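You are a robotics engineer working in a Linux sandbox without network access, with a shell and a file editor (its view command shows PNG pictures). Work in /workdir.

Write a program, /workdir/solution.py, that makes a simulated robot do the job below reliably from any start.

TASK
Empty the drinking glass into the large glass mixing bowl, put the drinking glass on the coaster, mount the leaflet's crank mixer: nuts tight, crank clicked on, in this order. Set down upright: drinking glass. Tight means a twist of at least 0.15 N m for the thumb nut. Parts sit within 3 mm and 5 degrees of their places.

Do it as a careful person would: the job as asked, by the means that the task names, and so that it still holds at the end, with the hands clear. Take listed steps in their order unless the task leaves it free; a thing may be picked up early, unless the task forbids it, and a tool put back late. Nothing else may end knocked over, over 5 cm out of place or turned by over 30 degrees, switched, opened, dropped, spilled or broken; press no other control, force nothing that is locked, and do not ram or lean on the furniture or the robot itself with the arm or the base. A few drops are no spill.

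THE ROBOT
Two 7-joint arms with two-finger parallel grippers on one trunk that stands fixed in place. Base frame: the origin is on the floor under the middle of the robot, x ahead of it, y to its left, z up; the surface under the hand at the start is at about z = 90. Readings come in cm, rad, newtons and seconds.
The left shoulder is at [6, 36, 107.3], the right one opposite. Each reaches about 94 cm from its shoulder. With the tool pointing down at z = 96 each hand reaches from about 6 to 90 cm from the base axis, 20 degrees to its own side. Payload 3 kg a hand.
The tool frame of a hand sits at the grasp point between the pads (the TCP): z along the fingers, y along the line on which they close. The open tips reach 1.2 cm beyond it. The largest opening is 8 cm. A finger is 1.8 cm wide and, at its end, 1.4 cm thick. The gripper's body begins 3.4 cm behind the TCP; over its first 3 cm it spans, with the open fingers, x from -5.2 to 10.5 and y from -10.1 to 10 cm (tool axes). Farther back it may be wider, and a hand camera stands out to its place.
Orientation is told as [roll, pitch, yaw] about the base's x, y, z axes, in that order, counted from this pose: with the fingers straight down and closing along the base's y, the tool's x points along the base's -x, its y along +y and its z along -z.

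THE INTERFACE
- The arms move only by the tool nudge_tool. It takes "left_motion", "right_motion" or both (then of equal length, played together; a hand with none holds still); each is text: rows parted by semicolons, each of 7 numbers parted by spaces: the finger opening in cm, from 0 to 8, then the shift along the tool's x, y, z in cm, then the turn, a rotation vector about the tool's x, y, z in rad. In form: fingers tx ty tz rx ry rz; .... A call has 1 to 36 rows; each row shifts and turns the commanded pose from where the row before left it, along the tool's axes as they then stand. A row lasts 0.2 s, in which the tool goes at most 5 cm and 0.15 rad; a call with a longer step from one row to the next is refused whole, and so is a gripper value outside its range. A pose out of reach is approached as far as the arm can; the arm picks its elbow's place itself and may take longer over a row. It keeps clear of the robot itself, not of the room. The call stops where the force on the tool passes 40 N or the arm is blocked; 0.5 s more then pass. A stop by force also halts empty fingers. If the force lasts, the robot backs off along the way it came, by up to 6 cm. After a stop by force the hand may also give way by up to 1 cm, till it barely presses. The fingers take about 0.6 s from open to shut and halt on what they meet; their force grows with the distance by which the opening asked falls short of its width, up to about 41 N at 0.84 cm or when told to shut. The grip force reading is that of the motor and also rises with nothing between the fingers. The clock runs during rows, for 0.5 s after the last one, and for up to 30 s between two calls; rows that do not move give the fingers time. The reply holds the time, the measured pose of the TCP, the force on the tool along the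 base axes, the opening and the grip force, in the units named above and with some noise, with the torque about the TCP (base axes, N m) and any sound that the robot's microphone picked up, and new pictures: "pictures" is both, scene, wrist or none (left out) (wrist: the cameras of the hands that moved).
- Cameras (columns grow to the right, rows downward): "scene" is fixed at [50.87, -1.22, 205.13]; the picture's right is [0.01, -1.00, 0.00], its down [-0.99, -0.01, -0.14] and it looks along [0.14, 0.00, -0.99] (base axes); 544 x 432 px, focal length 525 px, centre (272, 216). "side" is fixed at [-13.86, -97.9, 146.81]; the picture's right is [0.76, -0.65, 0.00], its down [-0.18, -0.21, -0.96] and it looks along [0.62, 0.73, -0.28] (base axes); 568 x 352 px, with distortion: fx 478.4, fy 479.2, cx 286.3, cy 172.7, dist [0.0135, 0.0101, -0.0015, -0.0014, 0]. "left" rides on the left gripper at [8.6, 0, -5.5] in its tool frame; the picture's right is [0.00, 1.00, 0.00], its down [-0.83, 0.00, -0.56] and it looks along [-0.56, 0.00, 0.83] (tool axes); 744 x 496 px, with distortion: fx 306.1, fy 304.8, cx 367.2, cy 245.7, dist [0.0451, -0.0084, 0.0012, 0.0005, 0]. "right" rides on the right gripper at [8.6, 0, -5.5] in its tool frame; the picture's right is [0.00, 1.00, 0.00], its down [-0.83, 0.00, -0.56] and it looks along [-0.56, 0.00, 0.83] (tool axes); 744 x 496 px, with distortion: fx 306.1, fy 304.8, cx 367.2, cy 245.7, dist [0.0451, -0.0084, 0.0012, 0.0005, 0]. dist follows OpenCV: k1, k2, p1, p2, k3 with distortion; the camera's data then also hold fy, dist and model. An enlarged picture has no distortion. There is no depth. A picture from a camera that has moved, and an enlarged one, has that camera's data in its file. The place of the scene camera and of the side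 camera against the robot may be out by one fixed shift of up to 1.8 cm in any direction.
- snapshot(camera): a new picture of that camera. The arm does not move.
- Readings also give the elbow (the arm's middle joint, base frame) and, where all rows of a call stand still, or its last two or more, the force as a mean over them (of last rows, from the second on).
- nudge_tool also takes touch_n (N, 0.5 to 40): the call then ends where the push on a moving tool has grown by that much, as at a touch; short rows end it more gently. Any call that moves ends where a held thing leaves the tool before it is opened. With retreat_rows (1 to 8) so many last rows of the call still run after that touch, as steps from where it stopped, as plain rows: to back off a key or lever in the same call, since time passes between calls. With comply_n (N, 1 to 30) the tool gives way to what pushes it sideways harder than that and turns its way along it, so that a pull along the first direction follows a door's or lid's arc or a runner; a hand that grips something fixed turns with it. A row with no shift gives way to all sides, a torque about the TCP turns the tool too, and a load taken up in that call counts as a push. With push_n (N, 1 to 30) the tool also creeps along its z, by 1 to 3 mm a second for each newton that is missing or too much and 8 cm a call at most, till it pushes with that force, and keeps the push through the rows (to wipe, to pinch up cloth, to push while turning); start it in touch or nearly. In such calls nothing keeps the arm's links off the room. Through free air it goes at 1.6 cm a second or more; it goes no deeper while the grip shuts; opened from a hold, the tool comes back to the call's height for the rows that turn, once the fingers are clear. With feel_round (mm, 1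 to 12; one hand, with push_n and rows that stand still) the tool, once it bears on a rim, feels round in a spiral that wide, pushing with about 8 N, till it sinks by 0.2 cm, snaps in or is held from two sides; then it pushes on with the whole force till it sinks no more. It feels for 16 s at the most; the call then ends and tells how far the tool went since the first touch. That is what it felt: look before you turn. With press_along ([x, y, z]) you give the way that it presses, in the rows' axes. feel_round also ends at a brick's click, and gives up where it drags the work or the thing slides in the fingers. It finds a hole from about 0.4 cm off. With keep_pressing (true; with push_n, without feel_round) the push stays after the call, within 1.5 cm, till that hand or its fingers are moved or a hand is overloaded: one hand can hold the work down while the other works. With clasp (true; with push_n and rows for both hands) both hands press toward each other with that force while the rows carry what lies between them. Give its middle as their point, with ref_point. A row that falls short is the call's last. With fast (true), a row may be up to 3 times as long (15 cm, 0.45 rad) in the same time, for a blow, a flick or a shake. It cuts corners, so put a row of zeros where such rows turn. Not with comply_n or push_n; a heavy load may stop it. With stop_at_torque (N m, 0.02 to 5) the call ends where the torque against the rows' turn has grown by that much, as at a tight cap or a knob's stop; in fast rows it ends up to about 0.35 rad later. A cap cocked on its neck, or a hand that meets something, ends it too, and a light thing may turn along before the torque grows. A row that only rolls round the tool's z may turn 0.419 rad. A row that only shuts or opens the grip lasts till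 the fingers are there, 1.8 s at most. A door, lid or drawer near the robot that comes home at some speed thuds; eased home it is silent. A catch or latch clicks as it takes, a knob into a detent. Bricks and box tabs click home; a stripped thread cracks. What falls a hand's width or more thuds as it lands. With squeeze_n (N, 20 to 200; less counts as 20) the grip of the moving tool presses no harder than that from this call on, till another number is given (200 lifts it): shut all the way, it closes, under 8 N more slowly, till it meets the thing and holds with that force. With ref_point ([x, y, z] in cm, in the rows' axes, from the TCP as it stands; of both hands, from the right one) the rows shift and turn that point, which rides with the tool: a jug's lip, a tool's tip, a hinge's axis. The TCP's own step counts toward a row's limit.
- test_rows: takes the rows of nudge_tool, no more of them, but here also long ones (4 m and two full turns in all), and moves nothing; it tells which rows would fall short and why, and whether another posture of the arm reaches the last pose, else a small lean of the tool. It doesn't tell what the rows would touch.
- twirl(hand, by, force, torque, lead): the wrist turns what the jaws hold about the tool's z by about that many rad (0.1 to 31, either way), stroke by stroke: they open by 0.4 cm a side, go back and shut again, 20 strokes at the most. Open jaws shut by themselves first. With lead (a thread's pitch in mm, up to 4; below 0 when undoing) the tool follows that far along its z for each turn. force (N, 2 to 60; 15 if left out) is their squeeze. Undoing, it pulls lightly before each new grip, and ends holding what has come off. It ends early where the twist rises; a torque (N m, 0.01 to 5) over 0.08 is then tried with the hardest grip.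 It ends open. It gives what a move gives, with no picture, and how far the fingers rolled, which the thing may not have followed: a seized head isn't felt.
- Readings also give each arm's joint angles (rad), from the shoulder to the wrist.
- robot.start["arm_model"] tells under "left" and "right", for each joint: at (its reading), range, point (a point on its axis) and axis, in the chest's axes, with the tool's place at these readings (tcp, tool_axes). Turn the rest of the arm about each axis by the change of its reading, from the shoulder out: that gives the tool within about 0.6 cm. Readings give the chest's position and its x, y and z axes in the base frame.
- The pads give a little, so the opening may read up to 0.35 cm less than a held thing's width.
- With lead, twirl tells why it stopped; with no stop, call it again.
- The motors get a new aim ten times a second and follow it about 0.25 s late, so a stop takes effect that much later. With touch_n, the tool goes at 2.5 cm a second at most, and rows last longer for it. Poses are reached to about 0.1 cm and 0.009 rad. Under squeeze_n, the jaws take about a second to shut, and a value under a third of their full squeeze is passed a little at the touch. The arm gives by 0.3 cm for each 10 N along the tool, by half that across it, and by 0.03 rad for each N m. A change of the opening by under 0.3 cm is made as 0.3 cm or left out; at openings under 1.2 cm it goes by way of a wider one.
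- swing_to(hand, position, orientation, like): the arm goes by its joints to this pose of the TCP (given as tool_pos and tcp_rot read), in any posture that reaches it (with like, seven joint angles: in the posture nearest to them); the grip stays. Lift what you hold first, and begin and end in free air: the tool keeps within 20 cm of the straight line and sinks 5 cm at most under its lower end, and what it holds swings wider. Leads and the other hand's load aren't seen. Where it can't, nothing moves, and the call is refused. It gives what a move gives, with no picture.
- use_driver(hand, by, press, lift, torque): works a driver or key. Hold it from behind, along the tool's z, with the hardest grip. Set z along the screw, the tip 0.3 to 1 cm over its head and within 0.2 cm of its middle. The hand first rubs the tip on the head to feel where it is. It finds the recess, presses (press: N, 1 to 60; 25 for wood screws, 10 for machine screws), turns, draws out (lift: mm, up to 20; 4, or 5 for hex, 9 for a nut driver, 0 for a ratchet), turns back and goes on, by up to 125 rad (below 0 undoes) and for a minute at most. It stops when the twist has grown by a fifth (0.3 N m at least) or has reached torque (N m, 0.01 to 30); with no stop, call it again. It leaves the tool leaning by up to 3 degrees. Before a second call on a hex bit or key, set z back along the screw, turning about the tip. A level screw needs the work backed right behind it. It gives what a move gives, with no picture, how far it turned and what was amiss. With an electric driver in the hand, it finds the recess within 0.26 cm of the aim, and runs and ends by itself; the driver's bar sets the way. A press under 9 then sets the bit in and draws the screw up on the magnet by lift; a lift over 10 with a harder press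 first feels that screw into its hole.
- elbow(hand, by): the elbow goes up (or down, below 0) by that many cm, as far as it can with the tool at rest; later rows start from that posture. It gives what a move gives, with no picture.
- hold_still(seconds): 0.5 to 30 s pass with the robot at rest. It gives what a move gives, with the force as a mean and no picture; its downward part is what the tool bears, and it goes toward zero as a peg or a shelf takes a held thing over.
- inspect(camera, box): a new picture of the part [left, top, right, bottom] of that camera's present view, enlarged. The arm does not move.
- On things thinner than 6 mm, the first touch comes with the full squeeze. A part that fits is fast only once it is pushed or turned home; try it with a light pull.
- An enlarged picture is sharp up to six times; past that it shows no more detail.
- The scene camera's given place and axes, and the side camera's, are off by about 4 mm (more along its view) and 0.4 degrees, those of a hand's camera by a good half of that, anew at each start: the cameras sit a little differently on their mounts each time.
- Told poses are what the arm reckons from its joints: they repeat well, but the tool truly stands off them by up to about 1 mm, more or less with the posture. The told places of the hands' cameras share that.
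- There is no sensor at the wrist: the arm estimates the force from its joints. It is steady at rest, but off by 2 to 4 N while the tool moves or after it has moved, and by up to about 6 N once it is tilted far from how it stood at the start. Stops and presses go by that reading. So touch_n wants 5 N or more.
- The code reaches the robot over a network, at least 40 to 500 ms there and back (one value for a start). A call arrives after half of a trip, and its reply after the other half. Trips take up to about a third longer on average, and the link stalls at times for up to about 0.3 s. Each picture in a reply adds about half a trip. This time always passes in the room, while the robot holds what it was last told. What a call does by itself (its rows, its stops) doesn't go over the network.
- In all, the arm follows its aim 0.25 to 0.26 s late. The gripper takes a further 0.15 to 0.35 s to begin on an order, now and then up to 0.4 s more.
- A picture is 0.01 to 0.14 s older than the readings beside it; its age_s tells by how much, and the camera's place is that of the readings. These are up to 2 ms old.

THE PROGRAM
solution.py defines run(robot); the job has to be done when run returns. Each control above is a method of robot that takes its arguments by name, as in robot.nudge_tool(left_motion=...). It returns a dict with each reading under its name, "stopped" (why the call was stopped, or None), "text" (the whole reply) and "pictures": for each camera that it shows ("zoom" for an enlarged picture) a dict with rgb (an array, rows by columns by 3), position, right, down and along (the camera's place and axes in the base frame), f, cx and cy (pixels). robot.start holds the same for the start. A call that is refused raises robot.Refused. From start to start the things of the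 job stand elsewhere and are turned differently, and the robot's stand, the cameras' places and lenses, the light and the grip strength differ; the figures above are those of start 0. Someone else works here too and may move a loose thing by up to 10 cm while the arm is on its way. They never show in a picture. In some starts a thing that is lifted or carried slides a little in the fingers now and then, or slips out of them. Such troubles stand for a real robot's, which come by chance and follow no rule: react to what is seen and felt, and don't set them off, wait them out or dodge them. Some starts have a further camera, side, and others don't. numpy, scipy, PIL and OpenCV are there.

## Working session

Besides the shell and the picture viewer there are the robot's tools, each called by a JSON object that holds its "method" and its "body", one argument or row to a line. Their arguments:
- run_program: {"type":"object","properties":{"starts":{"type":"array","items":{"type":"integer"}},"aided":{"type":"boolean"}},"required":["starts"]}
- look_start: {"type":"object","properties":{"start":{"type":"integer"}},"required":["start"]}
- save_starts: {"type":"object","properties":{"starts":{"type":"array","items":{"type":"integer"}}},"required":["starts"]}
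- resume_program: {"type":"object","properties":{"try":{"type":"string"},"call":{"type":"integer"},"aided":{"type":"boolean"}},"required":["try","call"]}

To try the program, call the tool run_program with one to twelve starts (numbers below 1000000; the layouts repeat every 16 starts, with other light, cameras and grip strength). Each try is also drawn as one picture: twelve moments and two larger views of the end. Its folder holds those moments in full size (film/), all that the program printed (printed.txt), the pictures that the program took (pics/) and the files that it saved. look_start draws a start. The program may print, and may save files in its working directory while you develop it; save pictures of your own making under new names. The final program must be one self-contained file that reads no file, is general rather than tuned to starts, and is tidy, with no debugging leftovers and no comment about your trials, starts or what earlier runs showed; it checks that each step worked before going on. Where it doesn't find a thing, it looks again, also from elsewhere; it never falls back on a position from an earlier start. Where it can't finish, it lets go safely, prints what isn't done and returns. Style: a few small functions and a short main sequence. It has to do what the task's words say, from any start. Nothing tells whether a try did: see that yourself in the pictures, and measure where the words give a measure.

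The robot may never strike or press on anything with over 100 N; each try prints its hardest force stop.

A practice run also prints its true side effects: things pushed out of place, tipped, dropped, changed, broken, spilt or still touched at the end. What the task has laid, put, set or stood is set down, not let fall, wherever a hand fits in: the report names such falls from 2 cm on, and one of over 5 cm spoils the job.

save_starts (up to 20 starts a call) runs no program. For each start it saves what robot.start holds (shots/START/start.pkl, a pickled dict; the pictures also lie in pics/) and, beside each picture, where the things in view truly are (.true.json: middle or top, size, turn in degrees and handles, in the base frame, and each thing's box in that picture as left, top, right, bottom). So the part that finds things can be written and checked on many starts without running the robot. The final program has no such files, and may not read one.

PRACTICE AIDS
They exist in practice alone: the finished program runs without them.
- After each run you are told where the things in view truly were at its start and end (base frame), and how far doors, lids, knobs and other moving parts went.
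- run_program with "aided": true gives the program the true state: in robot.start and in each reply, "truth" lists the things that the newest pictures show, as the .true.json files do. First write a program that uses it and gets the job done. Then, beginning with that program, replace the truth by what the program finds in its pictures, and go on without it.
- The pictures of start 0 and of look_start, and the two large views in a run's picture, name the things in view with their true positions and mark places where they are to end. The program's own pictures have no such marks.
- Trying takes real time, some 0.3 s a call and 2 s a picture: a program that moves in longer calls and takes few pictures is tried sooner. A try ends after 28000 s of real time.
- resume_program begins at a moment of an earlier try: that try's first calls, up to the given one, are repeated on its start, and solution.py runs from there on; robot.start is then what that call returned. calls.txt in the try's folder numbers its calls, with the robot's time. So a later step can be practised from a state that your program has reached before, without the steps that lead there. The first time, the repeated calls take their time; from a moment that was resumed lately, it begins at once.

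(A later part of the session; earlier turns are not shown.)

```bash
cd /workdir; cat src/g_job.py
```

```text
# ---------------------------------------------------------------- looking, taking and putting

# Where a hand looks the table over from: x, y on its own side, z and pitch.
LOOKOUTS = [(52, 34, 128, 0.3), (68, 30, 124, 0.15), (68, 8, 122, 0), (50, 8, 128, 0.3)]
# For each part: what it goes on, its poses there and how far above them it is clear of that.
MOUNTS = {
    'glass': ('coaster', [all_ways(shift(z=0.6), 24)], 2),
    'bridge': ('bowl', [all_ways(turn(Z, pi / 2) @ shift(z=11.35), 2)], 3),
    'beater': ('bridge', [[shift(x) @ spin for spin in all_ways(shift(), 24)] for x in (HOLE, -HOLE)], 10.6),
    'gearbox': ('bridge', [all_ways(shift(z=0.68), 2)], 3.2),
    'nut': ('bridge', [[shift(x) @ spin for spin in all_ways(shift(z=1.68), 24)] for x in (STUD, -STUD)], 2.2),
    'crank': ('gearbox', [all_ways(shift(z=4.1), 2)], 1.7),
}
# A held part may be as it was, have sagged or have turned: the support that each needs more, and the doubt.
SLIDES = [(0, [0.03] * 3 + [0.003] * 3), (0.02, [0.04, 0.04, 0.6] + [0.003] * 3), (0.06, [0.4] * 3 + [0.12] * 3)]
# Where a part is tried, along the tool's x and y, till it goes home.
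AIMS = [(0, 0), (0.13, 0), (-0.13, 0), (0, 0.13), (0, -0.13), *product((0.18, -0.18), repeat=2)]
# How high the unknown things are taken to be: on the safe side first, then as low as they usually are.
CLUTTER_HEIGHTS = (6.5, 5.2)


class Cell:
    """The arms and what is known of the table.

    failed: tool poses of grasps that did not work. glimpses: near views in which a thing was missed.
    slid: how far the bowl has been slid aside."""

    def __init__(self, robot):
        self.robot, self.arms = robot, [Arm(robot, side) for side in ('left', 'right')]
        self.things, self.failed, self.glimpses = [], [], []
        self.surveys, self.slid, self.bowl_doubted = 0, np.zeros(3), False
        self.clutter, self.clutter_height, self.places = None, CLUTTER_HEIGHTS[0], None
        self.table = Thing('coaster', shift(z=TABLE))

    def all(self, kind, loose=False):
        found = [thing for thing in self.things if thing.kind == kind and not (loose and thing.base)]
        if not found:
            raise Trouble(f'the {kind} is not to be seen')
        return found

    def holder(self):
        return next((arm for arm in self.arms if arm.held), None)

    def others(self, *but):
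        return [thing for thing in self.things if thing not in (*but, *[arm.held for arm in self.arms])]

    def screens(self, *but):
        return [(thing.shape, thing.pose) for thing in self.others(*but) if thing.kind != 'glass']

    def room(self, *but):
        return Room(self.others(*but), self.clutter, self.clutter_height)

    def stack(self, thing):
        """A thing and all that is seated on it."""
        return [thing, *[part for rider in self.things if rider.base is thing for part in self.stack(rider)]]

    def relocate(self, thing, pose):
        """Moves a thing with all that is on it. The seated gearbox takes the bridge along."""
        change = pose @ inv(thing.pose)
        for part in self.stack(thing.kind == 'gearbox' and thing.base or thing):
            part.pose = change @ part.pose

    def route(self, arm, goal):
        """A way to a pose high over the table, or None."""
        route = self.things and self.room().route(arm, arm.joints, arm.pose, goal, round(arm.width, 1), arm.load, -2)
        way = route[0] if route else [shift(z=max(0, 122 - arm.pose[2, 3])) @ arm.pose, goal]
        return way if arm.reaches(way) else None

    def make_way(self, arm=None):
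        """Parks the arms but this one and one that steadies something."""
        for other in self.arms:
            if other is not arm and not other.exit and norm(place(other.pose) - place(other.park)) > 2:
                if way := self.route(other, other.park):
                    other.go(*way)
                if not other.held and (not way or abs(other.joints - HOME).max() > 0.8):
                    other.swing_home()

    def survey(self):
        """Looks the table over, each time from other places, and finds anew what is not where it was."""
        views, self.glimpses = self.glimpses, []
        back, yaw = [(0, 0), (8, 0.4), (3, -0.4)][self.surveys % 3]
        for arm in self.arms:
            self.make_way(arm)
            shots = []
            if not arm.held and arm.opening < 8:
                arm.set_fingers(8)
            for x, y, z, pitch in LOOKOUTS:
                if way := self.route(arm, tool_pose((x - back, y * arm.sign, z), yaw * arm.sign, 0 if arm.held else pitch)):
                    arm.go(*way)
                shots.append((arm.snapshot(), arm.pose))
            if not self.surveys:
                arm.calibrate(shots)
            views += [arm.view(*shot) for shot in shots]
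        self.surveys += 1
        lost = [thing for thing in self.others() if not thing.base and not self.finds_again(thing, views)]
        known = [thing for thing in self.things if thing not in lost]
        self.things = find_things(views, known)
        for old in lost:
            new = next((thing for thing in self.things[len(known):] if thing.kind == old.kind), None)
            if new and len(self.stack(old)) > 1:
                self.relocate(old, shift(*new.at - old.at) @ old.pose)
                self.things[self.things.index(new)], old.score = old, new.score
            elif not new and old.kind not in MOUNTS:
                self.things.append(old)
        self.clutter, self.places = find_clutter(views, self.others())

    def finds_again(self, thing, views):
        screens = screens_of(self.others(thing))
        pose, score = thing.refit(best_views(views, thing.middle, 4, []) or views, doubt_of(thing.kind, thing.pose), screens)
        return min(score, thing.score) > NEEDED[thing.kind] and thing.distance(pose) < 0.8

    def look(self, arm):
        """A view from the arm's camera. The hold on its load is measured in it."""
        picture = arm.snapshot()
        if part := arm.held:
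            views, screens, axes = [arm.view(picture, arm.pose, False)], self.screens(), shift(*place(arm.pose))
            finds = [(*part.refit(views, doubt, screens, axes), cost) for cost, doubt in SLIDES]
            if max(score for _, score, _ in finds) < 0.4:
                guesses = [shift(z=-sag) @ arm.pose @ turn(axis, angle) @ arm.grip
                           for sag, axis, angle in product((0, 1), (X, Y, Z), (-0.6, -0.3, 0.3, 0.6))]
                finds += [(*part.refit(views, SLIDES[2][1], screens, axes, guess), 0.17) for guess in guesses]
            pose, score, cost = max(finds, key=lambda find: find[1] - find[2])
            if score - cost < 0.25 or arm.width < 0.2:
                raise Trouble(f'the {part.kind} has slipped in the hand')
            part.pose, arm.grip = pose, inv(arm.pose) @ pose
        return arm.view(picture, arm.pose)

    def measure(self, thing, views):
        """Sets a thing's pose from near views. Tells how far that is from the one known before."""
        screens = self.screens(thing)
        if thing.kind == 'bowl' and views[-1].camera[2, 2] > -0.97:
            return self.mind_bowl(thing, views)
        if max(view.sees(apply(thing.pose, thing.shape.cloud), screens).mean() for view in views) < 0.05:
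            return 0
        pose, score = thing.search(views, screens)
        if score < 0.27:
            thing.score, self.glimpses = 0, views[-1:]
            raise Trouble(f'the {thing.kind} is not where it was')
        moved = thing.distance(pose)
        if stands_level(thing.kind, thing.pose) and stands_level(thing.kind, pose):
            pose = shift(*place(pose)[:2], thing.at[2]) @ turn(Z, heading(pose[:3, 0]))
        self.relocate(thing, pose)
        return moved

    def mind_bowl(self, bowl, views):
        """Seen aslant, the rim is too faint to be measured. It can raise a doubt, but only once in a row."""
        pose, score = bowl.refit(views, doubt_of('bowl', bowl.pose), self.screens(bowl))
        doubted, self.bowl_doubted = self.bowl_doubted, score < 0.12 or bowl.distance(pose) > 1.2
        if self.bowl_doubted and not doubted:
            raise Trouble('the bowl may not be where it was')
        return 0

    def overview(self):
        """Measures the bowl from straight above, where its rim shows truly, and returns that view."""
        bowl = self.all('bowl')[0]
        free = sorted([arm for arm in self.arms if not arm.held], key=lambda arm: -arm.sign * bowl.at[1])
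        for arm, yaw in product(free, (0, 0.6, 1.2, 1.6)):
            tool = tool_pose((0, 0, 0), yaw * arm.sign, 0.6)
            tool = shift(*bowl.at + 36 * Z - apply(tool, (8.6, 0, -5.5))) @ tool
            if arm.stretch(tool) < 78:
                self.make_way(arm)
                if way := self.route(arm, tool):
                    arm.set_fingers(8)
                    arm.go(*way)
                    view = self.look(arm)
                    self.measure(bowl, [view])
                    return view
        raise Trouble('the bowl is out of reach')

    def seats(self, kind):
        """The seats for a kind of part that are still free."""
        base, sites, depth = MOUNTS[kind]
        base = self.all(base)[0]
        taken = [thing.at for thing in self.things if thing.kind == kind and thing.base]
        return [Seat(base, poses, depth) for poses in sites if all(norm(place(base.pose @ poses[0]) - at) > 2 for at in taken)]

    def note_seat(self, part):
        """Notes a loose part as seated if it lies in one of its places."""
        for seat in self.seats(part.kind):
            pose = min(seat.base.pose @ np.array(seat.poses), key=part.distance)
            if part.distance(pose) < 0.9:
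                part.base, part.pose = seat.base, pose

    def stops(self, part):
        """The seats for a part, then places on the table to take it anew, each with the test that it leads on."""
        room, stops = self.room(part), [(self.seats(part.kind), None)]
        rests = {'beater': [turn(Y, 1.48)], 'crank': [shift(), part.pose], 'nut': [turn(Y, 0.2), turn(Y, 1.75)]}
        spots = {tuple(min(self.places, key=lambda spot: norm(spot - (44, y)))) for y in (0, 18, -18)}
        for rest in rests.get(part.kind, [shift()]):
            def leads_on(arm, grip, pose, seats=stops[-1][0], use=MOUNT if len(stops) == 1 else CARRY, known={}):
                if (key := (use, pose.tobytes())) not in known:
                    staged = Thing(part.kind, pose)
                    known[key] = plan_move(room, open_grasps(self.arms, staged, use, []), staged, seats, None, [1.0])
                return known[key]
            poses = all_ways(resting(part.kind, rest), 12)
            stops.append(([Seat(self.table, [shift(*spot) @ pose for pose in poses], 2) for spot in spots], leads_on))
        return stops

    def plan(self, parts, suits=None):
        """A part, and a plan that takes it to its seat, or else to a stop on the way, or else pushes it free; or None."""
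        self.make_way()
        for self.clutter_height, level, part in product(CLUTTER_HEIGHTS, range(3), parts):
            room, stops = self.room(part), self.stops(part)
            if level < len(stops):
                choices = open_grasps(self.arms, part, CARRY if level else MOUNT, self.failed)
                plan = plan_move(room, choices, part, stops[level][0], stops[level][1] or suits)
            else:
                plan = part.kind == 'beater' and plan_shove(room, open_grasps(self.arms, part, SHOVE, self.failed), part)
            if plan:
                return part, plan
        self.failed.clear()

    def reach_for(self, part, choices):
        """Brings an open hand round the bowl or a part on it, by the first arm and grasp that will do. Returns the arm."""
        room = self.room(*self.stack(part.base)) if part.base else self.room()
        for arm, grasp in choices:
            self.make_way(arm)
            if (entry := plan_entry(room, arm, part, grasp, 0.3)) and arm.reaches(entry[0] + entry[1]):
                self.approach(room, part, Plan(arm, grasp, *entry[:2]))
                return arm
        raise Trouble(f'no hand can get at the {part.kind}')

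    def approach(self, room, part, plan):
        """Brings the open hand round a part, minding the part on the way."""
        arm, grasp = plan.arm, plan.grasp
        self.failed.append(plan.entry[-1])
        arm.set_fingers(grasp.opening)
        arm.go(*plan.way)
        views = [self.look(arm)]
        self.measure(part, views)
        tool = part.pose @ grasp.pose
        if norm(rotvec(tool, plan.entry[-1])) > 0.35 or room.hand_gap(shift(z=0.3) @ tool, grasp.opening) < 0.1:
            raise Trouble(f'the {part.kind} cannot be taken as planned')
        steps = [place(pose - plan.entry[-1]) for pose in plan.entry[:-1]]
        entry = [shift(*step) @ tool for step in (*steps, 0.8 * unit(steps[-1]))]
        arm.go(entry[0])
        arm.grasp, arm.exit = grasp, entry[-2::-1]
        if arm.feel(*entry[1:]) > 0.6:
            raise Trouble(f'the hand met something on its way to the {part.kind}')
        self.measure(part, [*views, self.look(arm)])
        if norm(rotvec(part.pose @ grasp.pose, tool)) > 0.25 or arm.feel(part.pose @ grasp.pose) > 0.6:
            raise Trouble(f'the hand does not get round the {part.kind}')
        self.failed.pop()

    def close(self, arm, part):
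        """Shuts the hand on a part and measures the part as the fingers have lined it up."""
        arm.set_fingers(0)
        off_middle = apply(inv(arm.pose) @ part.pose, place(arm.grasp.pose))[1]
        self.relocate(part, shift(*-off_middle * arm.pose[:3, 1]) @ part.pose)
        self.failed.append(arm.pose)
        if arm.width < 0.2 or abs(arm.width - arm.grasp.width) > 0.8 or self.measure(part, [self.look(arm)]) > 1.6:
            part.score = 0
            raise Trouble(f'the fingers have no good hold on the {part.kind}')
        self.failed.pop()

    def take(self, part, plan):
        arm = plan.arm
        self.approach(self.room(part), part, plan)
        if plan.push is not None:
            arm.drag(plan.push, 6)
            raise Trouble(f'the {part.kind} had to be pushed free')
        self.close(arm, part)
        arm.held, arm.grip = part, inv(arm.pose) @ part.pose
        for least in (1.0, 0.6, 0.3, 0):
            if lift := plan_lift(self.room(), arm, arm.joints, arm.pose, part, arm.grip, round(arm.width, 1), least):
                break
        else:
            self.failed.append(arm.pose)
            raise Trouble(f'there is no way to lift the {part.kind}')
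        arm.exit = []
        arm.go(*lift[0], step=2.5)
        self.look(arm)
        return arm

    def align(self, arm, seat, pose, height, asides=()):
        """Brings the load to a height over its seat, by what the camera shows of both."""
        def hover():
            return shift(z=height) @ seat.base.pose @ pose @ inv(arm.grip)
        views, room = [], self.room()
        for aside in asides:
            tool = shift(*unit(hover()[:3, 1] * [1, 1, 0]) * aside) @ hover()
            if room.trace(arm, arm.joints, [arm.pose, tool], round(arm.width, 1), arm.load) is not None:
                arm.go(tool)
                views.append(self.look(arm))
        for _ in range(4):
            arm.go(hover())
            views.append(self.look(arm))
            if seat.base is not self.table:
                self.measure(seat.base, views)
            if arm.held.distance(hover() @ arm.grip) < 0.4:
                return
        raise Trouble(f'the {arm.held.kind} does not come into line')

    def sink(self, arm, tool, top, bottom, step):
        """Goes down between two heights over a tool pose, first by short steps that steer it onto the plumb line."""
        return all(arm.feel(shift(z=z) @ tool, step=step) < 0.3 for z in (top - 0.2, top - 0.5, top - 0.8, bottom))

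    def lower(self, arm, seat, pose, offset):
        """Lowers the load onto its seat, offset along the tool's x and y. Tells whether it went all the way."""
        part, staged, height = arm.held, seat.base is self.table, seat.depth
        self.align(arm, seat, pose, height, (3.5, -3.5) * (not staged and part.kind in ('gearbox', 'nut', 'crank')))
        if height > 5:
            if not self.sink(arm, seat.base.pose @ pose @ inv(arm.grip), height, 2.4, 0.4):
                return False
            self.align(arm, seat, pose, height := 2.4)
        goal = seat.base.pose @ pose
        self.sink(arm, goal @ inv(arm.grip) @ shift(*offset), height, -0.3, 0.12)
        self.look(arm)
        return abs(apply(part.pose, part.shape.corners) - apply(goal, part.shape.corners))[:, 2].max() < (1 if staged else 0.45)

    def release(self, arm, part):
        arm.held, arm.exit = None, []
        arm.set_fingers(release_opening(arm.grasp))
        arm.go(*[shift(*step) @ arm.pose for step in entries(arm.pose, part.pose, arm.grasp)[0][::-1]], step=2)

    def put(self, arm):
        """Puts the load on its seat, or else at a stop on the way."""
        self.make_way(arm)
        part, stops = arm.held, self.stops(arm.held)[arm.grasp.use < MOUNT:]
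        for seats, suits in stops + [(seats, None) for seats, suits in stops if suits]:
            if delivery := plan_delivery(self.room(), arm, arm.joints, [arm.pose], part.shape, arm.grip, arm.grasp, seats, suits):
                break
        else:
            self.set_down(arm)
            raise Trouble(f'there is no way to carry the {part.kind} on')
        seat, pose, way = delivery
        arm.go(*way)
        for offset in AIMS:
            if self.lower(arm, seat, pose, offset):
                break
            arm.go(shift(z=seat.depth + (seat.base.pose @ pose)[2, 3] - part.at[2]) @ arm.pose, step=1)
        else:
            raise Trouble(f'the {part.kind} does not go home')
        if part.kind == 'crank' and seat.base is not self.table:
            self.click(arm)
            part.base, pose = seat.base, shift(z=-0.7) @ pose
        self.release(arm, part)
        part.pose = seat.base.pose @ pose
        if not part.base:
            self.measure(part, [self.look(arm)])

    def click(self, arm):
        clicked = (any('snap' in arm.send(np.zeros((8, 6)), push_n=push)['text'] for push in (20, 30))
                   or 'snap' in arm.send([(0, 0, 0.04, 0, 0, 0)] * 8)['text'])
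        arm.send(np.zeros((8, 6)), push_n=5)
        if not clicked:
            raise Trouble('the crank does not click on')

    def set_down(self, arm):
        """Lowers the load onto a bare place as the hand holds it, till it touches, and lets go."""
        part, spot = arm.held, min(self.places, key=lambda spot: norm(spot - (44, 18 * arm.sign)))
        arm.move(shift(z=max(0, 120 - arm.pose[2, 3])) @ arm.pose)
        arm.go(shift(*spot - part.middle[:2]) @ arm.pose)
        arm.feel(shift(z=TABLE + 1 - arm.pose[2, 3]) @ arm.pose, step=0.4)
        self.release(arm, part)

    def let_go(self):
        """Frees the hands from what they are round, and from a load that has slipped out of place."""
        reply = self.robot.hold_still(seconds=1)
        for arm in self.arms:
            arm.read(reply)
            if arm.held and arm.width < 0.2:
                self.things.remove(arm.held)
                arm.held = None
            if way := arm.exit:
                arm.held, arm.exit = None, []
                arm.set_fingers(arm.grasp.opening)
                arm.move(*way, step=1)
        if arm := self.holder():
            try:
                self.look(arm)
            except Trouble:
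                self.set_down(arm)
```

```bash
cd /workdir; cat src/h_main.py; cat dev/hooks.py; cat dev/build.py
```

```text
# ---------------------------------------------------------------- the job

def slide_bowl(cell, moves):
    """Drags the bowl by its rim, by the first of the moves for which there is room."""
    cell.overview()
    bowl = cell.all('bowl')[0]
    room = cell.room(*cell.stack(bowl))
    for move in moves:
        swept = apply(bowl.pose, bowl.shape.cloud) + np.linspace(move / 5, move, 5)[:, None]
        if room.tree.query(swept)[0].min() > 1.2 and swept[..., 0].min() > 29:
            choices = [(arm, grasp) for arm, grasp in open_grasps(cell.arms, bowl, MOUNT, cell.failed)
                       if room.hand_gap(shift(*move) @ bowl.pose @ grasp.pose, grasp.opening) > 0.5]
            ahead = unit(move) @ bowl.pose[:3, :3]
            arm = cell.reach_for(bowl, sorted(choices, key=lambda choice: -round(ahead @ place(choice[1].pose))))
            arm.set_fingers(0)
            moved = arm.drag(move, 22)
            cell.slid += moved
            cell.relocate(bowl, shift(*moved) @ bowl.pose)
            return cell.let_go()
    raise Trouble('there is no room to slide the bowl')


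def fetch(cell, parts, suits=None):
    """Takes one of the parts and returns the arm. The bowl is slid away from a beater that lies too close under it."""
    if found := cell.plan(parts, suits):
        return cell.take(*found)
    apart = (cell.all('bowl')[0].at - parts[0].middle) * [1, 1, 0]
    if parts[0].kind == 'beater' and norm(apart) < 22:
        moves = [apply(spin, length * X) for length in (9, 5) for spin in all_ways(shift(), 24)]
        slide_bowl(cell, sorted([move for move in moves if move @ unit(apart) > 3], key=lambda move: -move @ apart))
    raise Trouble(f'no hand can get at the {parts[0].kind}')


def slide_back(cell):
    if norm(cell.slid) > 2.5:
        slide_bowl(cell, [-share * cell.slid for share in (1, 0.85, 0.7)])
    if norm(cell.slid) > 4:
        raise Trouble('the bowl is not back in its place')


def pour(cell):
    bowl, glasses = cell.all('bowl')[0], cell.all('glass')
    arm = cell.holder() or fetch(cell, glasses, lambda arm, grip, _: plan_pour(cell.room(*glasses), arm, grip, bowl))
    cell.make_way(arm)
    if not (plan := plan_pour(cell.room(), arm, arm.grip, bowl)):
        raise Trouble('there is no room to pour')
    arm.go(*plan[0], step=2.5)
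    cell.measure(bowl, [cell.look(arm)])
    arm.go(*plan[1], step=1, angle=0.036)
    cell.robot.hold_still(seconds=3)
    arm.go(*plan[1][::-1])


def mount(cell, kind, count=1):
    """Goes on till so many parts of a kind are seated."""
    if kind == 'bridge':
        cell.overview()
    for _ in range(6):
        for part in cell.others():
            if part.kind == kind != 'crank' and not part.base:
                cell.note_seat(part)
        if sum(bool(part.base) for part in cell.all(kind)) >= count:
            return
        cell.put(cell.holder() or fetch(cell, cell.all(kind, loose=True)))
    raise Trouble(f'the {kind} does not stay in its place')


def from_above(arms, part):
    return [(arm, grasp) for arm, grasp in open_grasps(arms, part, MOUNT, []) if grasp.pose[2, 2] < -0.999]


def stroke(arm, sink, step, torque):
    """Grips the nut with the wrist wound back and turns it on. Tells whether the twist rose to torque."""
    arm.roll(arm.spare_roll()[0])
    arm.set_fingers(0)
    if abs(arm.width - arm.grasp.width) > 0.5:
        raise Trouble('the fingers have no good hold on the nut')
    stopped = arm.roll(min(12 * step, arm.spare_roll()[1]), step, sink, stop_at_torque=torque)['stopped']
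    arm.set_fingers(arm.grasp.opening)
    return 'torque' in (stopped or '')


def run_down(arm, nut, gearbox):
    """Turns the nut till it is tight, follows it down and leaves the wrist as it was. Tells whether it got tight."""
    wound = arm.spare_roll()[0]
    try:
        for _ in range(14):
            sink = np.clip(apply(inv(gearbox.pose), nut.at)[2] - 0.4, 0, 0.076)
            nut.pose = shift(z=-sink) @ nut.pose
            if stroke(arm, sink, 0.4, 0.2) and stroke(arm, 0, 0.1, 0.22):
                return True
    finally:
        arm.set_fingers(arm.grasp.opening)
        arm.roll(arm.spare_roll()[0] - wound)


def screw(cell):
    """One hand steadies the far end of the bridge while the other tightens a nut."""
    gearbox, nut = cell.all('gearbox')[0], next(nut for nut in cell.all('nut') if nut.base and not nut.tight)
    end = np.sign(apply(inv(gearbox.pose), nut.at)[0])
    helper, arm = sorted(cell.arms, key=lambda arm: arm.sign * (nut.at - gearbox.at)[1])
    cell.reach_for(gearbox, product([helper], grasps(CARRY, (-7.5 * end, 0, -0.3), 4.8, [90 - 90 * end], (-25, -20, -32))))
    cell.close(helper, gearbox)
    cell.reach_for(nut, from_above([arm], nut))
    tight = run_down(arm, nut, gearbox)
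    views = [cell.look(arm)]
    cell.release(arm, nut)
    views.append(cell.look(arm))
    cell.release(helper, gearbox)
    seen = [part.refit(views, [0.3, 0.3, 0.4, 0.003, 0.003, 0.05], cell.screens(part))[0] for part in (gearbox, nut)]
    height = place(seen[1] - seen[0])[2]
    cell.measure(gearbox, views)
    nut.pose, nut.tight = gearbox.pose @ shift(STUD * end, 0, np.clip(height, 0.4, 1)), tight and height < 0.8
    if not nut.tight:
        raise Trouble('the nut does not get tight')


def centre(cell):
    """Moves the mixer back to the middle of the bowl, should it have shifted."""
    bowl, gearbox = cell.all('bowl')[0], cell.all('gearbox')[0]
    for _ in range(4):
        cell.measure(gearbox, [cell.overview()])
        askew = heading(gearbox.pose[:3, 0]) % pi - pi / 2
        goal = shift(*bowl.at[:2], gearbox.at[2]) @ turn(Z, -askew) @ shift(*-gearbox.at) @ gearbox.pose
        if norm(place(goal) - gearbox.at) < 0.17 and abs(askew) < 0.04:
            return
        change = goal @ inv(gearbox.pose)
        arm = cell.reach_for(gearbox, from_above(cell.arms, gearbox))
        cell.close(arm, gearbox)
        arm.feel(change @ arm.pose, step=0.1)
        cell.relocate(gearbox, change @ gearbox.pose)
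        cell.release(arm, gearbox)
    raise Trouble('the mixer does not stay in the middle of the bowl')


STEPS = [('empty the glass into the bowl', pour), ('put the glass on the coaster', mount, 'glass'),
         ('set the bridge on the bowl', mount, 'bridge'), ('hang the first beater', mount, 'beater'),
         ('hang the second beater', mount, 'beater', 2), ('leave the bowl in its place', slide_back),
         ('put the gearbox on', mount, 'gearbox'), ('put the first nut on', mount, 'nut'), ('tighten it', screw),
         ('put the second nut on', mount, 'nut', 2), ('tighten it', screw),
         ('centre the mixer', centre), ('click the crank on', mount, 'crank')]


def attempt(cell, step, *details):
    """Does a step and tells whether it worked. After a mishap it looks everything over and tries anew."""
    for tries in range(10):
        try:
            if tries:
                cell.let_go()
            if tries or not cell.things:
                cell.survey()
            step(cell, *details)
            return True
        except (Trouble, cell.robot.Refused) as trouble:
            print(trouble)
    return False


def withdraw(cell):
    cell.let_go()
    if arm := cell.holder():
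        cell.set_down(arm)
    cell.make_way()


def run(robot):
    cell = Cell(robot)
    for done, (_, *step) in enumerate(STEPS):
        if not attempt(cell, *step):
            print('Not done:', '; '.join(name for name, *_ in STEPS[done:]))
            break
    attempt(cell, withdraw)


# ================================================================ development hooks
import base64, pickle, time, traceback
np.set_printoptions(precision=2, suppress=True, linewidth=200)
_log = open('log.txt', 'w')
_S = dict(calls=0, truth=[], clock=0, pic=0, t0=time.time())
def log(*a):
    print(f"[{_S['calls']}]", *a, file=_log, flush=True)
class Proxy:
    def __init__(s, r): s.r, s.start, s.Refused = r, r.start, r.Refused
    def __getattr__(s, name):
        def call(**k):
            rep = getattr(s.r, name)(**k); _S['calls'] += 1
            if isinstance(rep, dict):
                if name == 'snapshot': _S['truth'] = rep.get('truth') or []; _S['pic'] = _S['calls']
                _S['clock'] = rep.get('clock', _S['clock'])
                extra = [l.replace('the force on the tool changed by as much as was asked', 'TOUCH')[:100] for l in rep.get('text', '').split('\n') if l.startswith(('stopped', 'heard', 'fingers rolled')) or 'short' in l]
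                if name == 'test_rows':
                    if extra: log('    test', rep['text'][:150])
                    return rep
                if name == 'swing_to': log('    swing', k['hand'])
                if 'stop_at_torque' in k: extra.append(rep[('left' if 'left_motion' in k else 'right') + '_moment'])
                side = k.get('hand') or ('left' if 'left_motion' in k else 'right')
                if name == 'twirl' or extra or 'push_n' in k or (_VERBOSE and name == 'nudge_tool'):
                    log('   ', name, side, {a: b for a, b in k.items() if a in ('touch_n', 'push_n')}, rep.get(side + '_tool_pos'), 'F', rep.get(side + '_ft_force'), 'op', rep.get(side + '_opening'), extra)
            return rep
        return call
_NAMES = {'bowl': ['large glass mixing bowl'], 'bridge': ['mixer bridge'], 'glass': ['drinking glass'], 'nut': ['thumb nut']}
_MID = {'glass': (0, 0, 5.4), 'bowl': (0, 0, 5.15), 'coaster': (0, 0, .3), 'bridge': (0, 0, .3), 'beater': (0, 0, -3.8), 'gearbox': (0, 0, 2.35), 'nut': (0, 0, .8), 'crank': (2.85, 0, 2.3)}
def _err(th):
    if th.kind not in _MID: return ''
    c = apply(th.pose, _MID[th.kind])
    T = [t for t in _S['truth'] if t['name'] in _NAMES.get(th.kind, [th.kind]) and 'centre' in t]
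    tilt = np.degrees(np.arccos(min(1, th.pose[2, 2])))
    txt = f"at {c} yaw {np.degrees(heading(th.pose[:3, 0])):.1f} tilt {tilt:.1f}"
    if T:
        t = min(T, key=lambda t: norm(c - t['centre'])); txt += f" ERR {c - t['centre']} true yaw {t.get('yaw')} tilt {t.get('tilt')}"
    return txt
def _overlay(view, th, tag):
    im = (np.exp(view.image) - 16).clip(0, 255).astype(np.uint8)[:, :, ::-1].copy()
    m = match_edges(th.shape, th.pose, view, .06)
    for u, r in zip(view.project(m[:, :3]), m):
        ok = r[7] * np.exp(-.5 * (r[6] / .08) ** 2) > .4
        cv2.circle(im, tuple((u * 16).astype(int)), 18, (0, 255, 0) if ok else (255, 0, 255), -1, cv2.LINE_AA, 4)
    cv2.putText(im, f"{_S['pic']} {tag} {th.kind}", (8, 24), 0, .8, (0, 255, 255), 2)
    cv2.imwrite(f"ov_{_S['pic']:03d}_{tag}_{th.kind.replace(' ', '')}.jpg", im)
_refit = Thing.refit
def _refit2(s, views, *a, **k):
    r = _refit(s, views, *a, **k); _S['refits'] = _S.get('refits', [])[-3:] + [r[0]]; _S['scores'] = _S.get('scores', []) + [round(float(r[1]), 2)]; _S['views'] = views; _S['tried'] = Thing(s.kind, r[0]); return r
Thing.refit = _refit2
def _wrap(cls, name, before=None, after=None):
    f = getattr(cls, name)
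    def g(s, *a, **k):
        if before: before(s, *a)
        try: r = f(s, *a, **k)
        except Trouble as e:
            if not getattr(e, 'seen', 0):
                e.seen = 1; log('TROUBLE in', name, e, _S.get('scores'))
                if name in ('look', 'measure'): _overlay(_S['views'][-1], _S['tried'], 'fail')
            raise
        if after: after(s, r, *a)
        return r
    setattr(cls, name, g)
def _clear(*a): _S['scores'] = []
_stroke = stroke
def stroke(arm, *a):
    r = _stroke(arm, *a); log('   stroke', a, r, 'q7 %.2f' % arm.joints[6]); return r
_screw = screw
def screw(cell):
    try: _screw(cell)
    finally: log('  nuts', [(round(n.at[2], 2), n.tight) for n in cell.all('nut')], 'height %.2f' % (_S['refits'][-2][2, 3] - _S['refits'][-3][2, 3]), [t['centre'] for t in _S['truth'] if 'nut' in t['name']])
STEPS[:] = [(s[0], screw) if s[1] is _screw else s for s in STEPS]
def _after_look(c, r, arm):
    if arm.held:
        log('  held', arm.held.kind, _S['scores'][:3], max(_S['scores']), 'slid %.2f' % arm.held.distance(arm.pose @ _S['grip']), 'w', arm.width, _err(arm.held)); _overlay(_S['views'][-1], arm.held, 'held')
def _before_look(c, arm): _clear(); _S['grip'] = arm.grip
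_wrap(Cell, 'look', _before_look, _after_look)
_wrap(Cell, 'measure', _clear, lambda c, r, th, views, *a: (log('  meas', th.kind, _S['scores'], f'n{len(views)} moved {r:.2f}', _err(th)), _overlay(views[-1], th, 'meas')))
_wrap(Cell, 'survey', None, lambda c, r, *a: log('survey', ' '.join(f'{t.kind}:{t.score:.2f}@{t.at[:2].round(0)}' for t in c.things)))
def _tdesc(T): return f"{place(T)} lean {np.degrees(np.arccos(-T[2,2])):.0f} yaw {np.degrees(heading(-T[:3,0])):.0f}"
_wrap(Cell, 'approach', lambda c, room, part, p: log('approach', part.kind, p.arm.side, 'w', p.grasp.width, 'use', p.grasp.use, _tdesc(p.entry[-1]), p.push), lambda c, r, room, part, p: log('  at', _tdesc(p.arm.pose), 'q', p.arm.joints))
_wrap(Cell, 'close', None, lambda c, r, arm, part: log('  closed', arm.width, arm.reply[arm.side + '_finger_force']))
_wrap(Cell, 'take')
_wrap(Cell, 'lower', lambda c, arm, seat, pose, *a: log('lower', arm.held.kind, 'on', 'table' if seat.base is c.table else seat.base.kind, _tdesc(seat.base.pose @ pose @ inv(arm.grip))),
      lambda c, r, arm, seat, pose, *a: log('  lowered', r, 'off', arm.held.at - place(seat.base.pose @ pose), 'dist %.2f' % arm.held.distance(seat.base.pose @ pose), 'q', arm.joints))
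_wrap(Cell, 'put', None, lambda c, r, *a: log('put done'))
_wrap(Arm, 'drag', None, lambda a, r, m, *_: log('  dragged', m, r, 'w', a.width, a.reply[a.side + '_ft_force']))
def _dump(cell, k):
    ix = lambda t: cell.things.index(t) if t in cell.things else None
    st = dict(step=k, calls=_S['calls'], things=[{**t.__dict__, 'shape': None, 'base': ix(t.base)} for t in cell.things],
              cell={a: b for a, b in cell.__dict__.items() if a not in ('robot', 'arms', 'things', 'table')},
              arms=[{**a.__dict__, 'robot': None, 'reply': None, 'held': ix(a.held), 'grasp': a.grasp and tuple(a.grasp)} for a in cell.arms])
    pickle.dump(st, open(f'state_{k:02d}.pkl', 'wb'))
def _restore(robot, st):
    cell = Cell.__new__(Cell); cell.__dict__.update(st['cell']); cell.robot = robot; cell.table = Thing('coaster', shift(z=TABLE))
    cell.things = [Thing(d['kind'], d['pose']) for d in st['things']]
    for t, d in zip(cell.things, st['things']): t.__dict__.update({**d, 'shape': t.shape, 'base': None if d['base'] is None else cell.things[d['base']]})
    cell.arms = []
    for d in st['arms']:
        a = Arm.__new__(Arm); a.__dict__.update(d); a.robot = robot; a.held = None if d['held'] is None else cell.things[d['held']]; a.grasp = d['grasp'] and Grasp(*d['grasp']); cell.arms.append(a)
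    _S['calls'] = st['calls']
    return cell
_attempt = attempt
_wrap(Cell, 'let_go', lambda c: log('LETGO'))
_wrap(Cell, 'set_down', lambda *a: log('SETDOWN'))
_wrap(Cell, 'plan', lambda *a: _S.update(tp=time.process_time()), lambda *a: log('planned in %.0f s' % (time.process_time() - _S['tp'])))
_wrap(Arm, 'go')
_print = print
def print(*a, **k):
    _print(*a, **k)
    if 'file' not in k:
        log('PRINT', *a); _S['troubles'] = _S.get('troubles', []) + [str(a)]
        if _S['troubles'].count(str(a)) >= 3 or len(_S['troubles']) > 6 or _S['clock'] > 1900: log('ABORT'); raise SystemExit
def attempt(cell, step, *details):
    k = _S['step'] = _S.get('step', -1) + 1
    _dump(cell, k); log('==== step', k, step.__name__, *details, 'clock', _S['clock'], 'real %.0f' % (time.time() - _S['t0']))
    if k >= _LAST: raise SystemExit
    return _attempt(cell, step, *details)
_run = run
def run(robot):
    robot = Proxy(robot)
    try:
        if _RESUME:
            st = pickle.loads(base64.b64decode(_RESUME)); cell = _restore(robot, st); _S['step'] = st['step'] - 1
            del STEPS[:st['step']]; Cell.__new__ = lambda *a: cell; Cell.__init__ = lambda *a: None
            _run(robot)
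        else: _run(robot)
    except SystemExit: pass
    except Exception: log(traceback.format_exc()); _print(traceback.format_exc()[-150:])
    log('end clock', _S['clock'], 'real %.0f' % (time.time() - _S['t0']))
import sys, glob, base64, pickle, argparse
a = argparse.ArgumentParser(); a.add_argument('--resume'); a.add_argument('--last', type=int, default=99); a.add_argument('--final', action='store_true'); a.add_argument('-v', action='store_true'); a = a.parse_args()
src = ''.join(open(f).read() for f in sorted(glob.glob('/workdir/src/[a-z]_*.py')))
if not a.final:
    st = open(a.resume, 'rb').read() if a.resume else b''
    if st: print('resume at call', pickle.loads(st)['calls'])
    src += f"\n_RESUME = {base64.b64encode(st)!r}\n_LAST = {a.last}\n_VERBOSE = {a.v}\n" + open('/workdir/dev/hooks.py').read()
compile(src, 'solution.py', 'exec')
open('/workdir/solution.py', 'w').write(src)
```

View /workdir/start0/pics/000_scene.png

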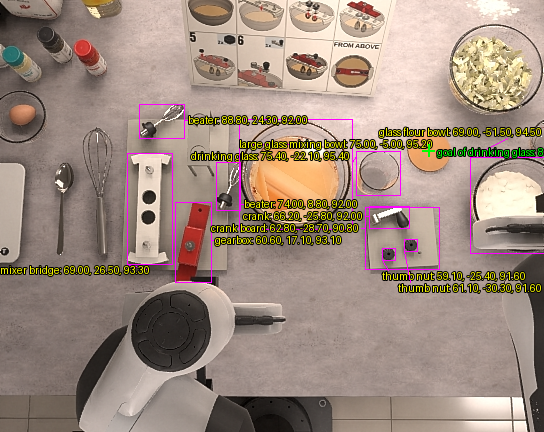

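```bash
cd /workdir; cat dev/lib.py dev/rep.py dev/cl1.py dev/cl2.py dev/pl3.py dev/t10.py dev/lg.sh dev/strokes.py; ls dev | tr '\n' ' '; ls runs | tr '\n' ' ' | tail -c 900
```

```text
import glob, json, os, sys, time, pickle
SRC = ''.join(open(f).read() for f in sorted(glob.glob('/workdir/src/[a-z]_*.py')))
exec(compile(SRC, 'solution', 'exec'))
np.set_printoptions(precision=3, suppress=True, linewidth=200)
def load(path):
    path = path.replace('.png', '').replace('.json', '')
    p = json.load(open(path + '.json'))
    p = {k: (np.array(v, float) if isinstance(v, list) else v) for k, v in p.items()}
    p['rgb'] = cv2.imread(path + '.png')[:, :, ::-1].copy()
    return p
def save(name, *ims, cols=None):
    cols = cols or len(ims)
    ims = [np.dstack([i] * 3) if i.ndim == 2 else i for i in ims]
    rows = [ims[i:i + cols] for i in range(0, len(ims), cols)]
    out = []
    for r in rows:
        h = max(i.shape[0] for i in r)
        out.append(np.hstack([np.pad(i, ((0, h - i.shape[0]), (0, 0), (0, 0))) for i in r]))
    w = max(i.shape[1] for i in out)
    cv2.imwrite('/workdir/pics/' + name + '.png', np.vstack([np.pad(i, ((0, 0), (0, w - i.shape[1]), (0, 0))) for i in out])[:, :, ::-1].astype(np.uint8))
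def rundir(s): return glob.glob(f'/workdir/runs/00[56]_start{s}')[0]
def truth(s): return json.load(open(rundir(s) + '/truth.json'))
def rgb_of(view): return (np.exp(view.image) - 16).clip(0, 255).astype(np.uint8)
def overlay(view, items, k=1, im=None, spread=0.06, crop=None, hidden=False):
    if im is None: im = cv2.resize(rgb_of(view), None, fx=k, fy=k, interpolation=cv2.INTER_CUBIC)
    allp = []
    for shape, pose in items:
        m = match_edges(shape, pose, view, spread)
        if hidden:
            for u in (view.project(apply(pose, shape.cloud)) + .5) * k - .5: cv2.circle(im, tuple((u * 16).astype(int)), 10, (0, 200, 255), -1, cv2.LINE_AA, 4)
        if not len(m): continue
        uv = (view.project(m[:, :3]) + .5) * k - .5; allp.append(uv)
        for u, r in zip(uv, m):
            ok = r[7] * np.exp(-.5 * (r[6] / max(spread, .08)) ** 2) > .4
            cv2.circle(im, tuple((u * 16).astype(int)), 14, (0, 255, 0) if ok else (255, 0, 255), -1, cv2.LINE_AA, 4)
    if crop and allp:
        u = np.vstack(allp); a = np.maximum(u.min(0) - crop, 0).astype(int); b = (u.max(0) + crop).astype(int)
        im = im[a[1]:b[1], a[0]:b[0]]
    return im
def fitto(im, w, h):
    k = min(w / im.shape[1], h / im.shape[0]); im = cv2.resize(im, None, fx=k, fy=k, interpolation=cv2.INTER_AREA)[:h, :w]
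    return np.pad(im, ((0, h - im.shape[0]), (0, w - im.shape[1]), (0, 0)))
def mount_of(pic, tool):
    return inv(tool) @ View(pic).camera
def describe(T):
    return f"{place(T).round(2)} yaw {np.degrees(heading(T[:3,0])):.1f} z {T[:3,2].round(3)}"
CAM = np.eye(4); CAM[:3] = np.transpose([[0, 1, 0], unit(np.array([-0.827, 0, -0.562])), unit(np.array([-0.562, 0, 0.827])), [8.555, 0, -5.405]])
def tool_of(pic): return View(pic).camera @ inv(CAM)
def calib(pics, B=np.eye(4)):
    V = [View(p, B @ inv(tool_of(p))) for p in pics]
    A, sc = max([fit(OPEN_PADS, shift(*V[0].camera[:3, 2] * d), V, [.5] * 3 + [.003] * 3, (.5, .25, .12, .06, .03), shift(*V[0].eye)) for d in (0, -.5, .5, -1, 1)], key=lambda f: f[1])
    return inv(A) @ B, sc
def view_of(pic, C, g=8):
    T = tool_of(pic); return View(pic, T @ C @ inv(T), [(fingers(g), T)])
_cache = {}
def dataset(s):
    """survey views and zoom views of a layout"""
    if s in _cache: return _cache[s]
    fs = sorted(glob.glob(rundir(s) + '/pics/*.png'))[5:]
    sv, zv = [], []
    B = {k[1]: about(place(M), turn(x[3:6])) for k, (M, x) in pickle.load(open('/workdir/dev/cal1.pkl', 'rb')).items() if k[0] == s and os.environ.get('ROT')}
    C = {side: calib([load(f) for f in fs if side in os.path.basename(f)], B.get(side, np.eye(4)))[0] for side in ('left', 'right')}
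    for f in fs:
        b = os.path.basename(f)
        if 'left' in b: side = 'left'
        if 'right' in b: side = 'right'
        (zv if 'zoom' in b else sv).append(view_of(load(f), C[side]))
    _cache.clear(); _cache[s] = sv, zv
    return sv, zv
def shots(run):
    """call number -> picture file"""
    d = glob.glob(f'/workdir/runs/{run}*')[0]
    calls = [int(l.split()[0]) for l in open(d + '/calls.txt') if l.split()[-1] in ('snapshot', 'inspect')]
    fs = [f for f in sorted(glob.glob(d + '/pics/*.png'), key=lambda f: int(os.path.basename(f).split('_')[0])) if not os.path.basename(f).startswith('000')]
    return dict(zip(calls[::-1], fs[::-1]))
"""Replay harness: views and logged estimates of earlier runs."""
from lib import *
import re
MID = {'glass': (0, 0, 5.4), 'bowl': (0, 0, 5.15), 'coaster': (0, 0, .3), 'bridge': (0, 0, .3), 'beater': (0, 0, -3.8), 'gearbox': (0, 0, 2.35), 'nut': (0, 0, .8), 'crank': (2.85, 0, 2.3)}
def vec(s): return np.array([float(v) for v in s.split()])
class Run:
    def __init__(s, name):
        s.dir = glob.glob(f'/workdir/runs/{name}')[0]; s.shots = shots(name); s.rec = []
        s.C = {a['side']: a['correction'] for a in pickle.load(open(s.dir + '/state_01.pkl', 'rb'))['arms']}
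        for l in open(s.dir + '/log.txt'):
            m = re.match(r'\[(\d+)\]\s+(held|meas) (\w+) (.*) at \[(.*?)\] yaw (\S+) tilt (\S+) ERR \[(.*?)\] true yaw (\S+)', l)
            if m:
                at, err, yaw, ty = vec(m[5]), vec(m[8]), float(m[6]), float(m[9])
                n = re.search(r' n(\d) ', m[4]); w = re.search(r' w (\S+)', m[4])
                P = shift(*at) @ turn(Z, radians(yaw)) @ shift(*-np.array(MID[m[3]]))
                T = shift(*at - err) @ turn(Z, radians(yaw + (ty - yaw + 90) % 180 - 90)) @ shift(*-np.array(MID[m[3]]))
                s.rec.append(dict(call=int(m[1]), how=m[2], kind=m[3], est=P, true=T, err=err, n=int(n[1]) if n else 1, w=float(w[1]) if w else None))
    def view(s, call, w=4.0, load=True):
        f = s.shots[call]; p = load_pic(f); T = tool_of(p); side = 'left' if 'left' in os.path.basename(f) else 'right'
        held = [r for r in s.rec if r['call'] == call and r['how'] == 'held']
        sc = [(fingers(round(held[0]['w'] if held else w, 1)), T)] + [(SHAPES[r['kind']], r['est']) for r in held if load and r['kind'] != 'beater']
        v = View(p, T @ s.C[side] @ inv(T), sc); v.tool = T; return v
    def views(s, r, w=4.0):
        calls = sorted(c for c in s.shots if c <= r['call'])[-r['n']:]
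        return [s.view(c, w, r['how'] != 'held') for c in calls]
load_pic = load
from rep import *
def survey_of(name):
    R = Run(name); st = pickle.load(open(R.dir + '/state_01.pkl', 'rb'))
    views = [R.view(c, 8.0, False) for c in sorted(R.shots)[:8]]
    f = f'/workdir/dev/sv_{name}.pkl'
    if not os.path.exists(f): pickle.dump([(t.kind, t.pose, t.score) for t in find_things(views, [])], open(f, 'wb'))
    return views, [Thing(*t) for t in pickle.load(open(f, 'rb'))]
def mosaic(views, z=1):
    pts = np.dstack([GRID, np.full(GRID.shape[:2], TABLE + z)]); tot = 0; n = 1e-6
    for v in views:
        seen = v.sees(pts[::2, ::2].reshape(-1, 3)).reshape(pts[::2, ::2].shape[:2]); seen = cv2.resize(seen.astype(np.float32), GRID.shape[1::-1]) > .99
        w = seen / norm(pts - v.eye, axis=2) ** 8
        tot = tot + w[..., None] * (np.exp(v.sample(v.project(pts))) - 16); n = n * 0 + w if np.isscalar(n) else n + w
    return (tot / (n[..., None] + 1e-30)).clip(0, 255).astype(np.uint8)
def draw(im, pts, col, k=2):
    for p in pts: cv2.circle(im, (int((p[1] + 72) / CELL * k), int((p[0] - 26) / CELL * k)), 1, col, -1)
if __name__ == '__main__':
    ims = []
    for n in sys.argv[1:]:
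        views, things = survey_of(n)
        im = cv2.resize(mosaic(views), None, fx=2, fy=2)
        cl, places = find_clutter(views, things)
        draw(im, cl, (255, 0, 255)); draw(im, places, (0, 255, 0)); ims.append(im[::-1, ::-1])
    save('m', *ims, cols=2)
from cl1 import *
ims = []
for n in sys.argv[1:]:
    views, things = survey_of(n)
    b = next(t for t in things if t.kind == 'mixer board')
    row = []
    for v in views[:2]:
        g = np.stack(np.meshgrid(np.arange(-20, 20, .1) + b.at[0], np.arange(8, 24, .1) + b.at[1], indexing='ij'), -1)
        pts = np.dstack([g, np.full(g.shape[:2], TABLE + 3)])
        row.append((np.exp(v.sample(v.project(pts))) - 16).clip(0, 255).astype(np.uint8)[::-1, ::-1])
    ims += row
save('m', *ims, cols=8)
from pl1 import *
def make(n):
    c = Cell(Fake(n)); c.arms = parked(n); c.things, c.clutter, c.places = scene(n)
    return c
def skew(g): return np.degrees(np.arcsin(abs(g.pose[2, 1])))
if __name__ == '__main__':
  for n in map(int, sys.argv[1:]):
    c = make(n); out = []
    for kind in ('glass', 'bridge', 'beater', 'beater', 'gearbox', 'nut', 'nut', 'crank'):
        loose = [p for p in c.all(kind) if not p.base]; t0 = time.time()
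        try:
            part, plan = c.plan(loose); txt = gd(c.room(part), part, plan) + f' m{plan.grasp.use} sk{skew(plan.grasp):.0f}' + (f' PUSH{plan.push.round(0)}' if plan.push is not None else '')
        except TypeError: part, txt = loose[0], 'NONE'
        seat = c.seats(kind)[0]; part.pose, part.base = seat.base.pose @ seat.poses[0], seat.base
        if kind in ('beater', 'crank') or 'g1.' not in txt or ' m2' not in txt: out.append(f'{kind[:3]}: {txt} {time.time() - t0:.0f}s')
    print(n, ' | '.join(out), flush=True)
from rep import *
from pl1 import Fake
def restore(name, k, n=0):
    st = pickle.load(open(f'/workdir/runs/{name}/state_{k:02d}.pkl', 'rb')); robot = Fake(n)
    cell = Cell.__new__(Cell); cell.__dict__.update(st['cell']); cell.robot = robot; cell.table = Thing('coaster', shift(z=TABLE))
    cell.things = [Thing(d['kind'], d['pose']) for d in st['things']]
    for t, d in zip(cell.things, st['things']): t.__dict__.update({**d, 'shape': t.shape, 'base': None if d['base'] is None else cell.things[d['base']]})
    cell.arms = []
    for d in st['arms']:
        a = Arm.__new__(Arm); a.__dict__.update(d); a.robot = robot; a.held = None if d['held'] is None else cell.things[d['held']]; a.grasp = d['grasp'] and Grasp(*d['grasp']); cell.arms.append(a)
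        if not a.held:
            a.joints = np.array(HOME, float) * ([1] * 7 if a.sign > 0 else [-1, 1, -1, 1, -1, 1, -1]); a.pose = a.forward(a.joints)[0]
            for P in between(a.pose, a.park, 5, .2): a.joints = a.solve(P, a.joints)
            a.pose = a.park
    return cell
if __name__ == '__main__':
    c = restore('022_start26', 12); part, plan = c.plan(c.all('crank')); arm = plan.arm
    print(arm.side, place(plan.entry[-1]), plan.grasp.width, describe(part.pose))
    R = Run('022_start26'); T = R.view(722).tool
    pose = part.pose; pose = about(apply(pose, MID['crank']), turn(Z, radians(-1)) @ turn(pose[:3, 0], radians(1.7) * np.sign(-pose[2, 1]))) @ pose
    pose = shift(*np.array([62.75, -18.09, 110.07]) - apply(pose, MID['crank'])) @ pose; print(describe(pose))
    room = c.room(part)
    for name, grip in (('plan', inv(plan.grasp.pose)), ('real', inv(T) @ pose)):
        part.pose = T @ grip
        for seats, _ in c.stops(part)[1:]:
            tl = [s.base.pose @ p @ inv(grip) for s in seats for p in s.poses]
            print(name, 'fingers', np.round([room.gap(fingers(3.35), t) for t in tl][:3], 2), 'palm', np.round([room.gap(PALM, t) for t in tl][:3], 2))
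#!/bin/bash
# lg.sh run [from] [to]: compact log
f=$(ls -d /workdir/runs/$1*)/log.txt
awk -v a=${2:-0} -v b=${3:-9999} '{n=substr($1,2)+0; if ($1 ~ /^\[/ && n>=a && n<=b) print}' $f | grep -v '] survey' | sed -E 's/ +/ /g; s/\[ /[/g; s/; the commanded pose.*//; s/nudge_tool //; s/true yaw/ty/; s/stopped in row/r/; s/ \((left|right) hand\)//; s/np.float64//g; s/hand out of reach, approached as far as the arm can/OOR/; s/\{.touch_n.: 6\} //; s/the torque grew by the amount asked/TORQUE/' | cut -c1-${W:-170}
import sys, re, glob
for d in sys.argv[1:]:
    for f in sorted(glob.glob(f'/workdir/runs/{d}*/log.txt')):
        out = []; print('##', f.split('/')[-2])
        L = open(f).read().split('\n')
        for i, l in enumerate(L):
            if ' stroke (' in l:
                p = L[i - 1]; m = re.findall(r'\[(-?[\d.]+), (-?[\d.]+), (-?[\d.]+)\]', p); r = re.search(r'stopped in row (\d+)', p)
                fine = ', 0.1, ' in l
                out.append(f"{'f' if fine else ''}{'R' + r.group(1) if r else ''}({m[-1][2]})")
            if ' nuts ' in l:
                print('  ', ' '.join(out), '->', re.findall(r'\[[\d.-]+, [\d.-]+, (10[\d.]+)\]', l)); out = []
a.txt b.txt b1.py base.py build.py bz.py cal1.pkl cal1.py cal2.py cal3.py cal4.py cal5.py cal6.py cal7.py cal8.py cl1.py cl2.py clutter0.pkl clutter1.pkl clutter10.pkl clutter11.pkl clutter12.pkl clutter13.pkl clutter14.pkl clutter15.pkl clutter2.pkl clutter3.pkl clutter4.pkl clutter5.pkl clutter6.pkl clutter7.pkl clutter8.pkl clutter9.pkl det1.py det2.py dims.py dims2.py exp.py fit1.py gl.py gl2.py hooks.py lay.py lay2.py lf.py lg.sh lib.py mont.py o1.txt o2.txt pl1.py pl2.py pl3.py rep.py strokes.py sv_022_start16.pkl sv_022_start17.pkl sv_022_start19.pkl sv_022_start20.pkl sv_022_start21.pkl sv_022_start22.pkl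 sv_022_start25.pkl sv_022_start26.pkl t1.py t10.py t2.py t3.py t4.py t5.py t6.py t7.py t8.py t9.py things0.pkl things1.pkl things10.pkl things11.pkl things12.pkl things13.pkl things14.pkl things15.pkl things2.pkl things3.pkl things4.pkl things5.pkl things6.pkl things7.pkl things8.pkl things9.pkl top.py util.py 002_start0 003_start12 004_start0 005_start0 005_start1 005_start2 005_start3 005_start5 005_start6 005_start7 005_start8 006_start10 006_start11 006_start12 006_start13 006_start14 006_start15 006_start4 006_start9 007_start12 008_start12 009_start12 010_start12 011_start12 012_start12 013_start12 014_start0 014_start1 014_start2 014_start3 015_start12 016_start0 016_start2 016_start5 016_start9 017_start9 018_start3 019_start0 019_start2 019_start5 019_start9 020_start7 021_start18 021_start23 021_start25 021_start26 022_start16 022_start17 022_start19 022_start20 022_start21 022_start22 022_start25 022_start26 
```

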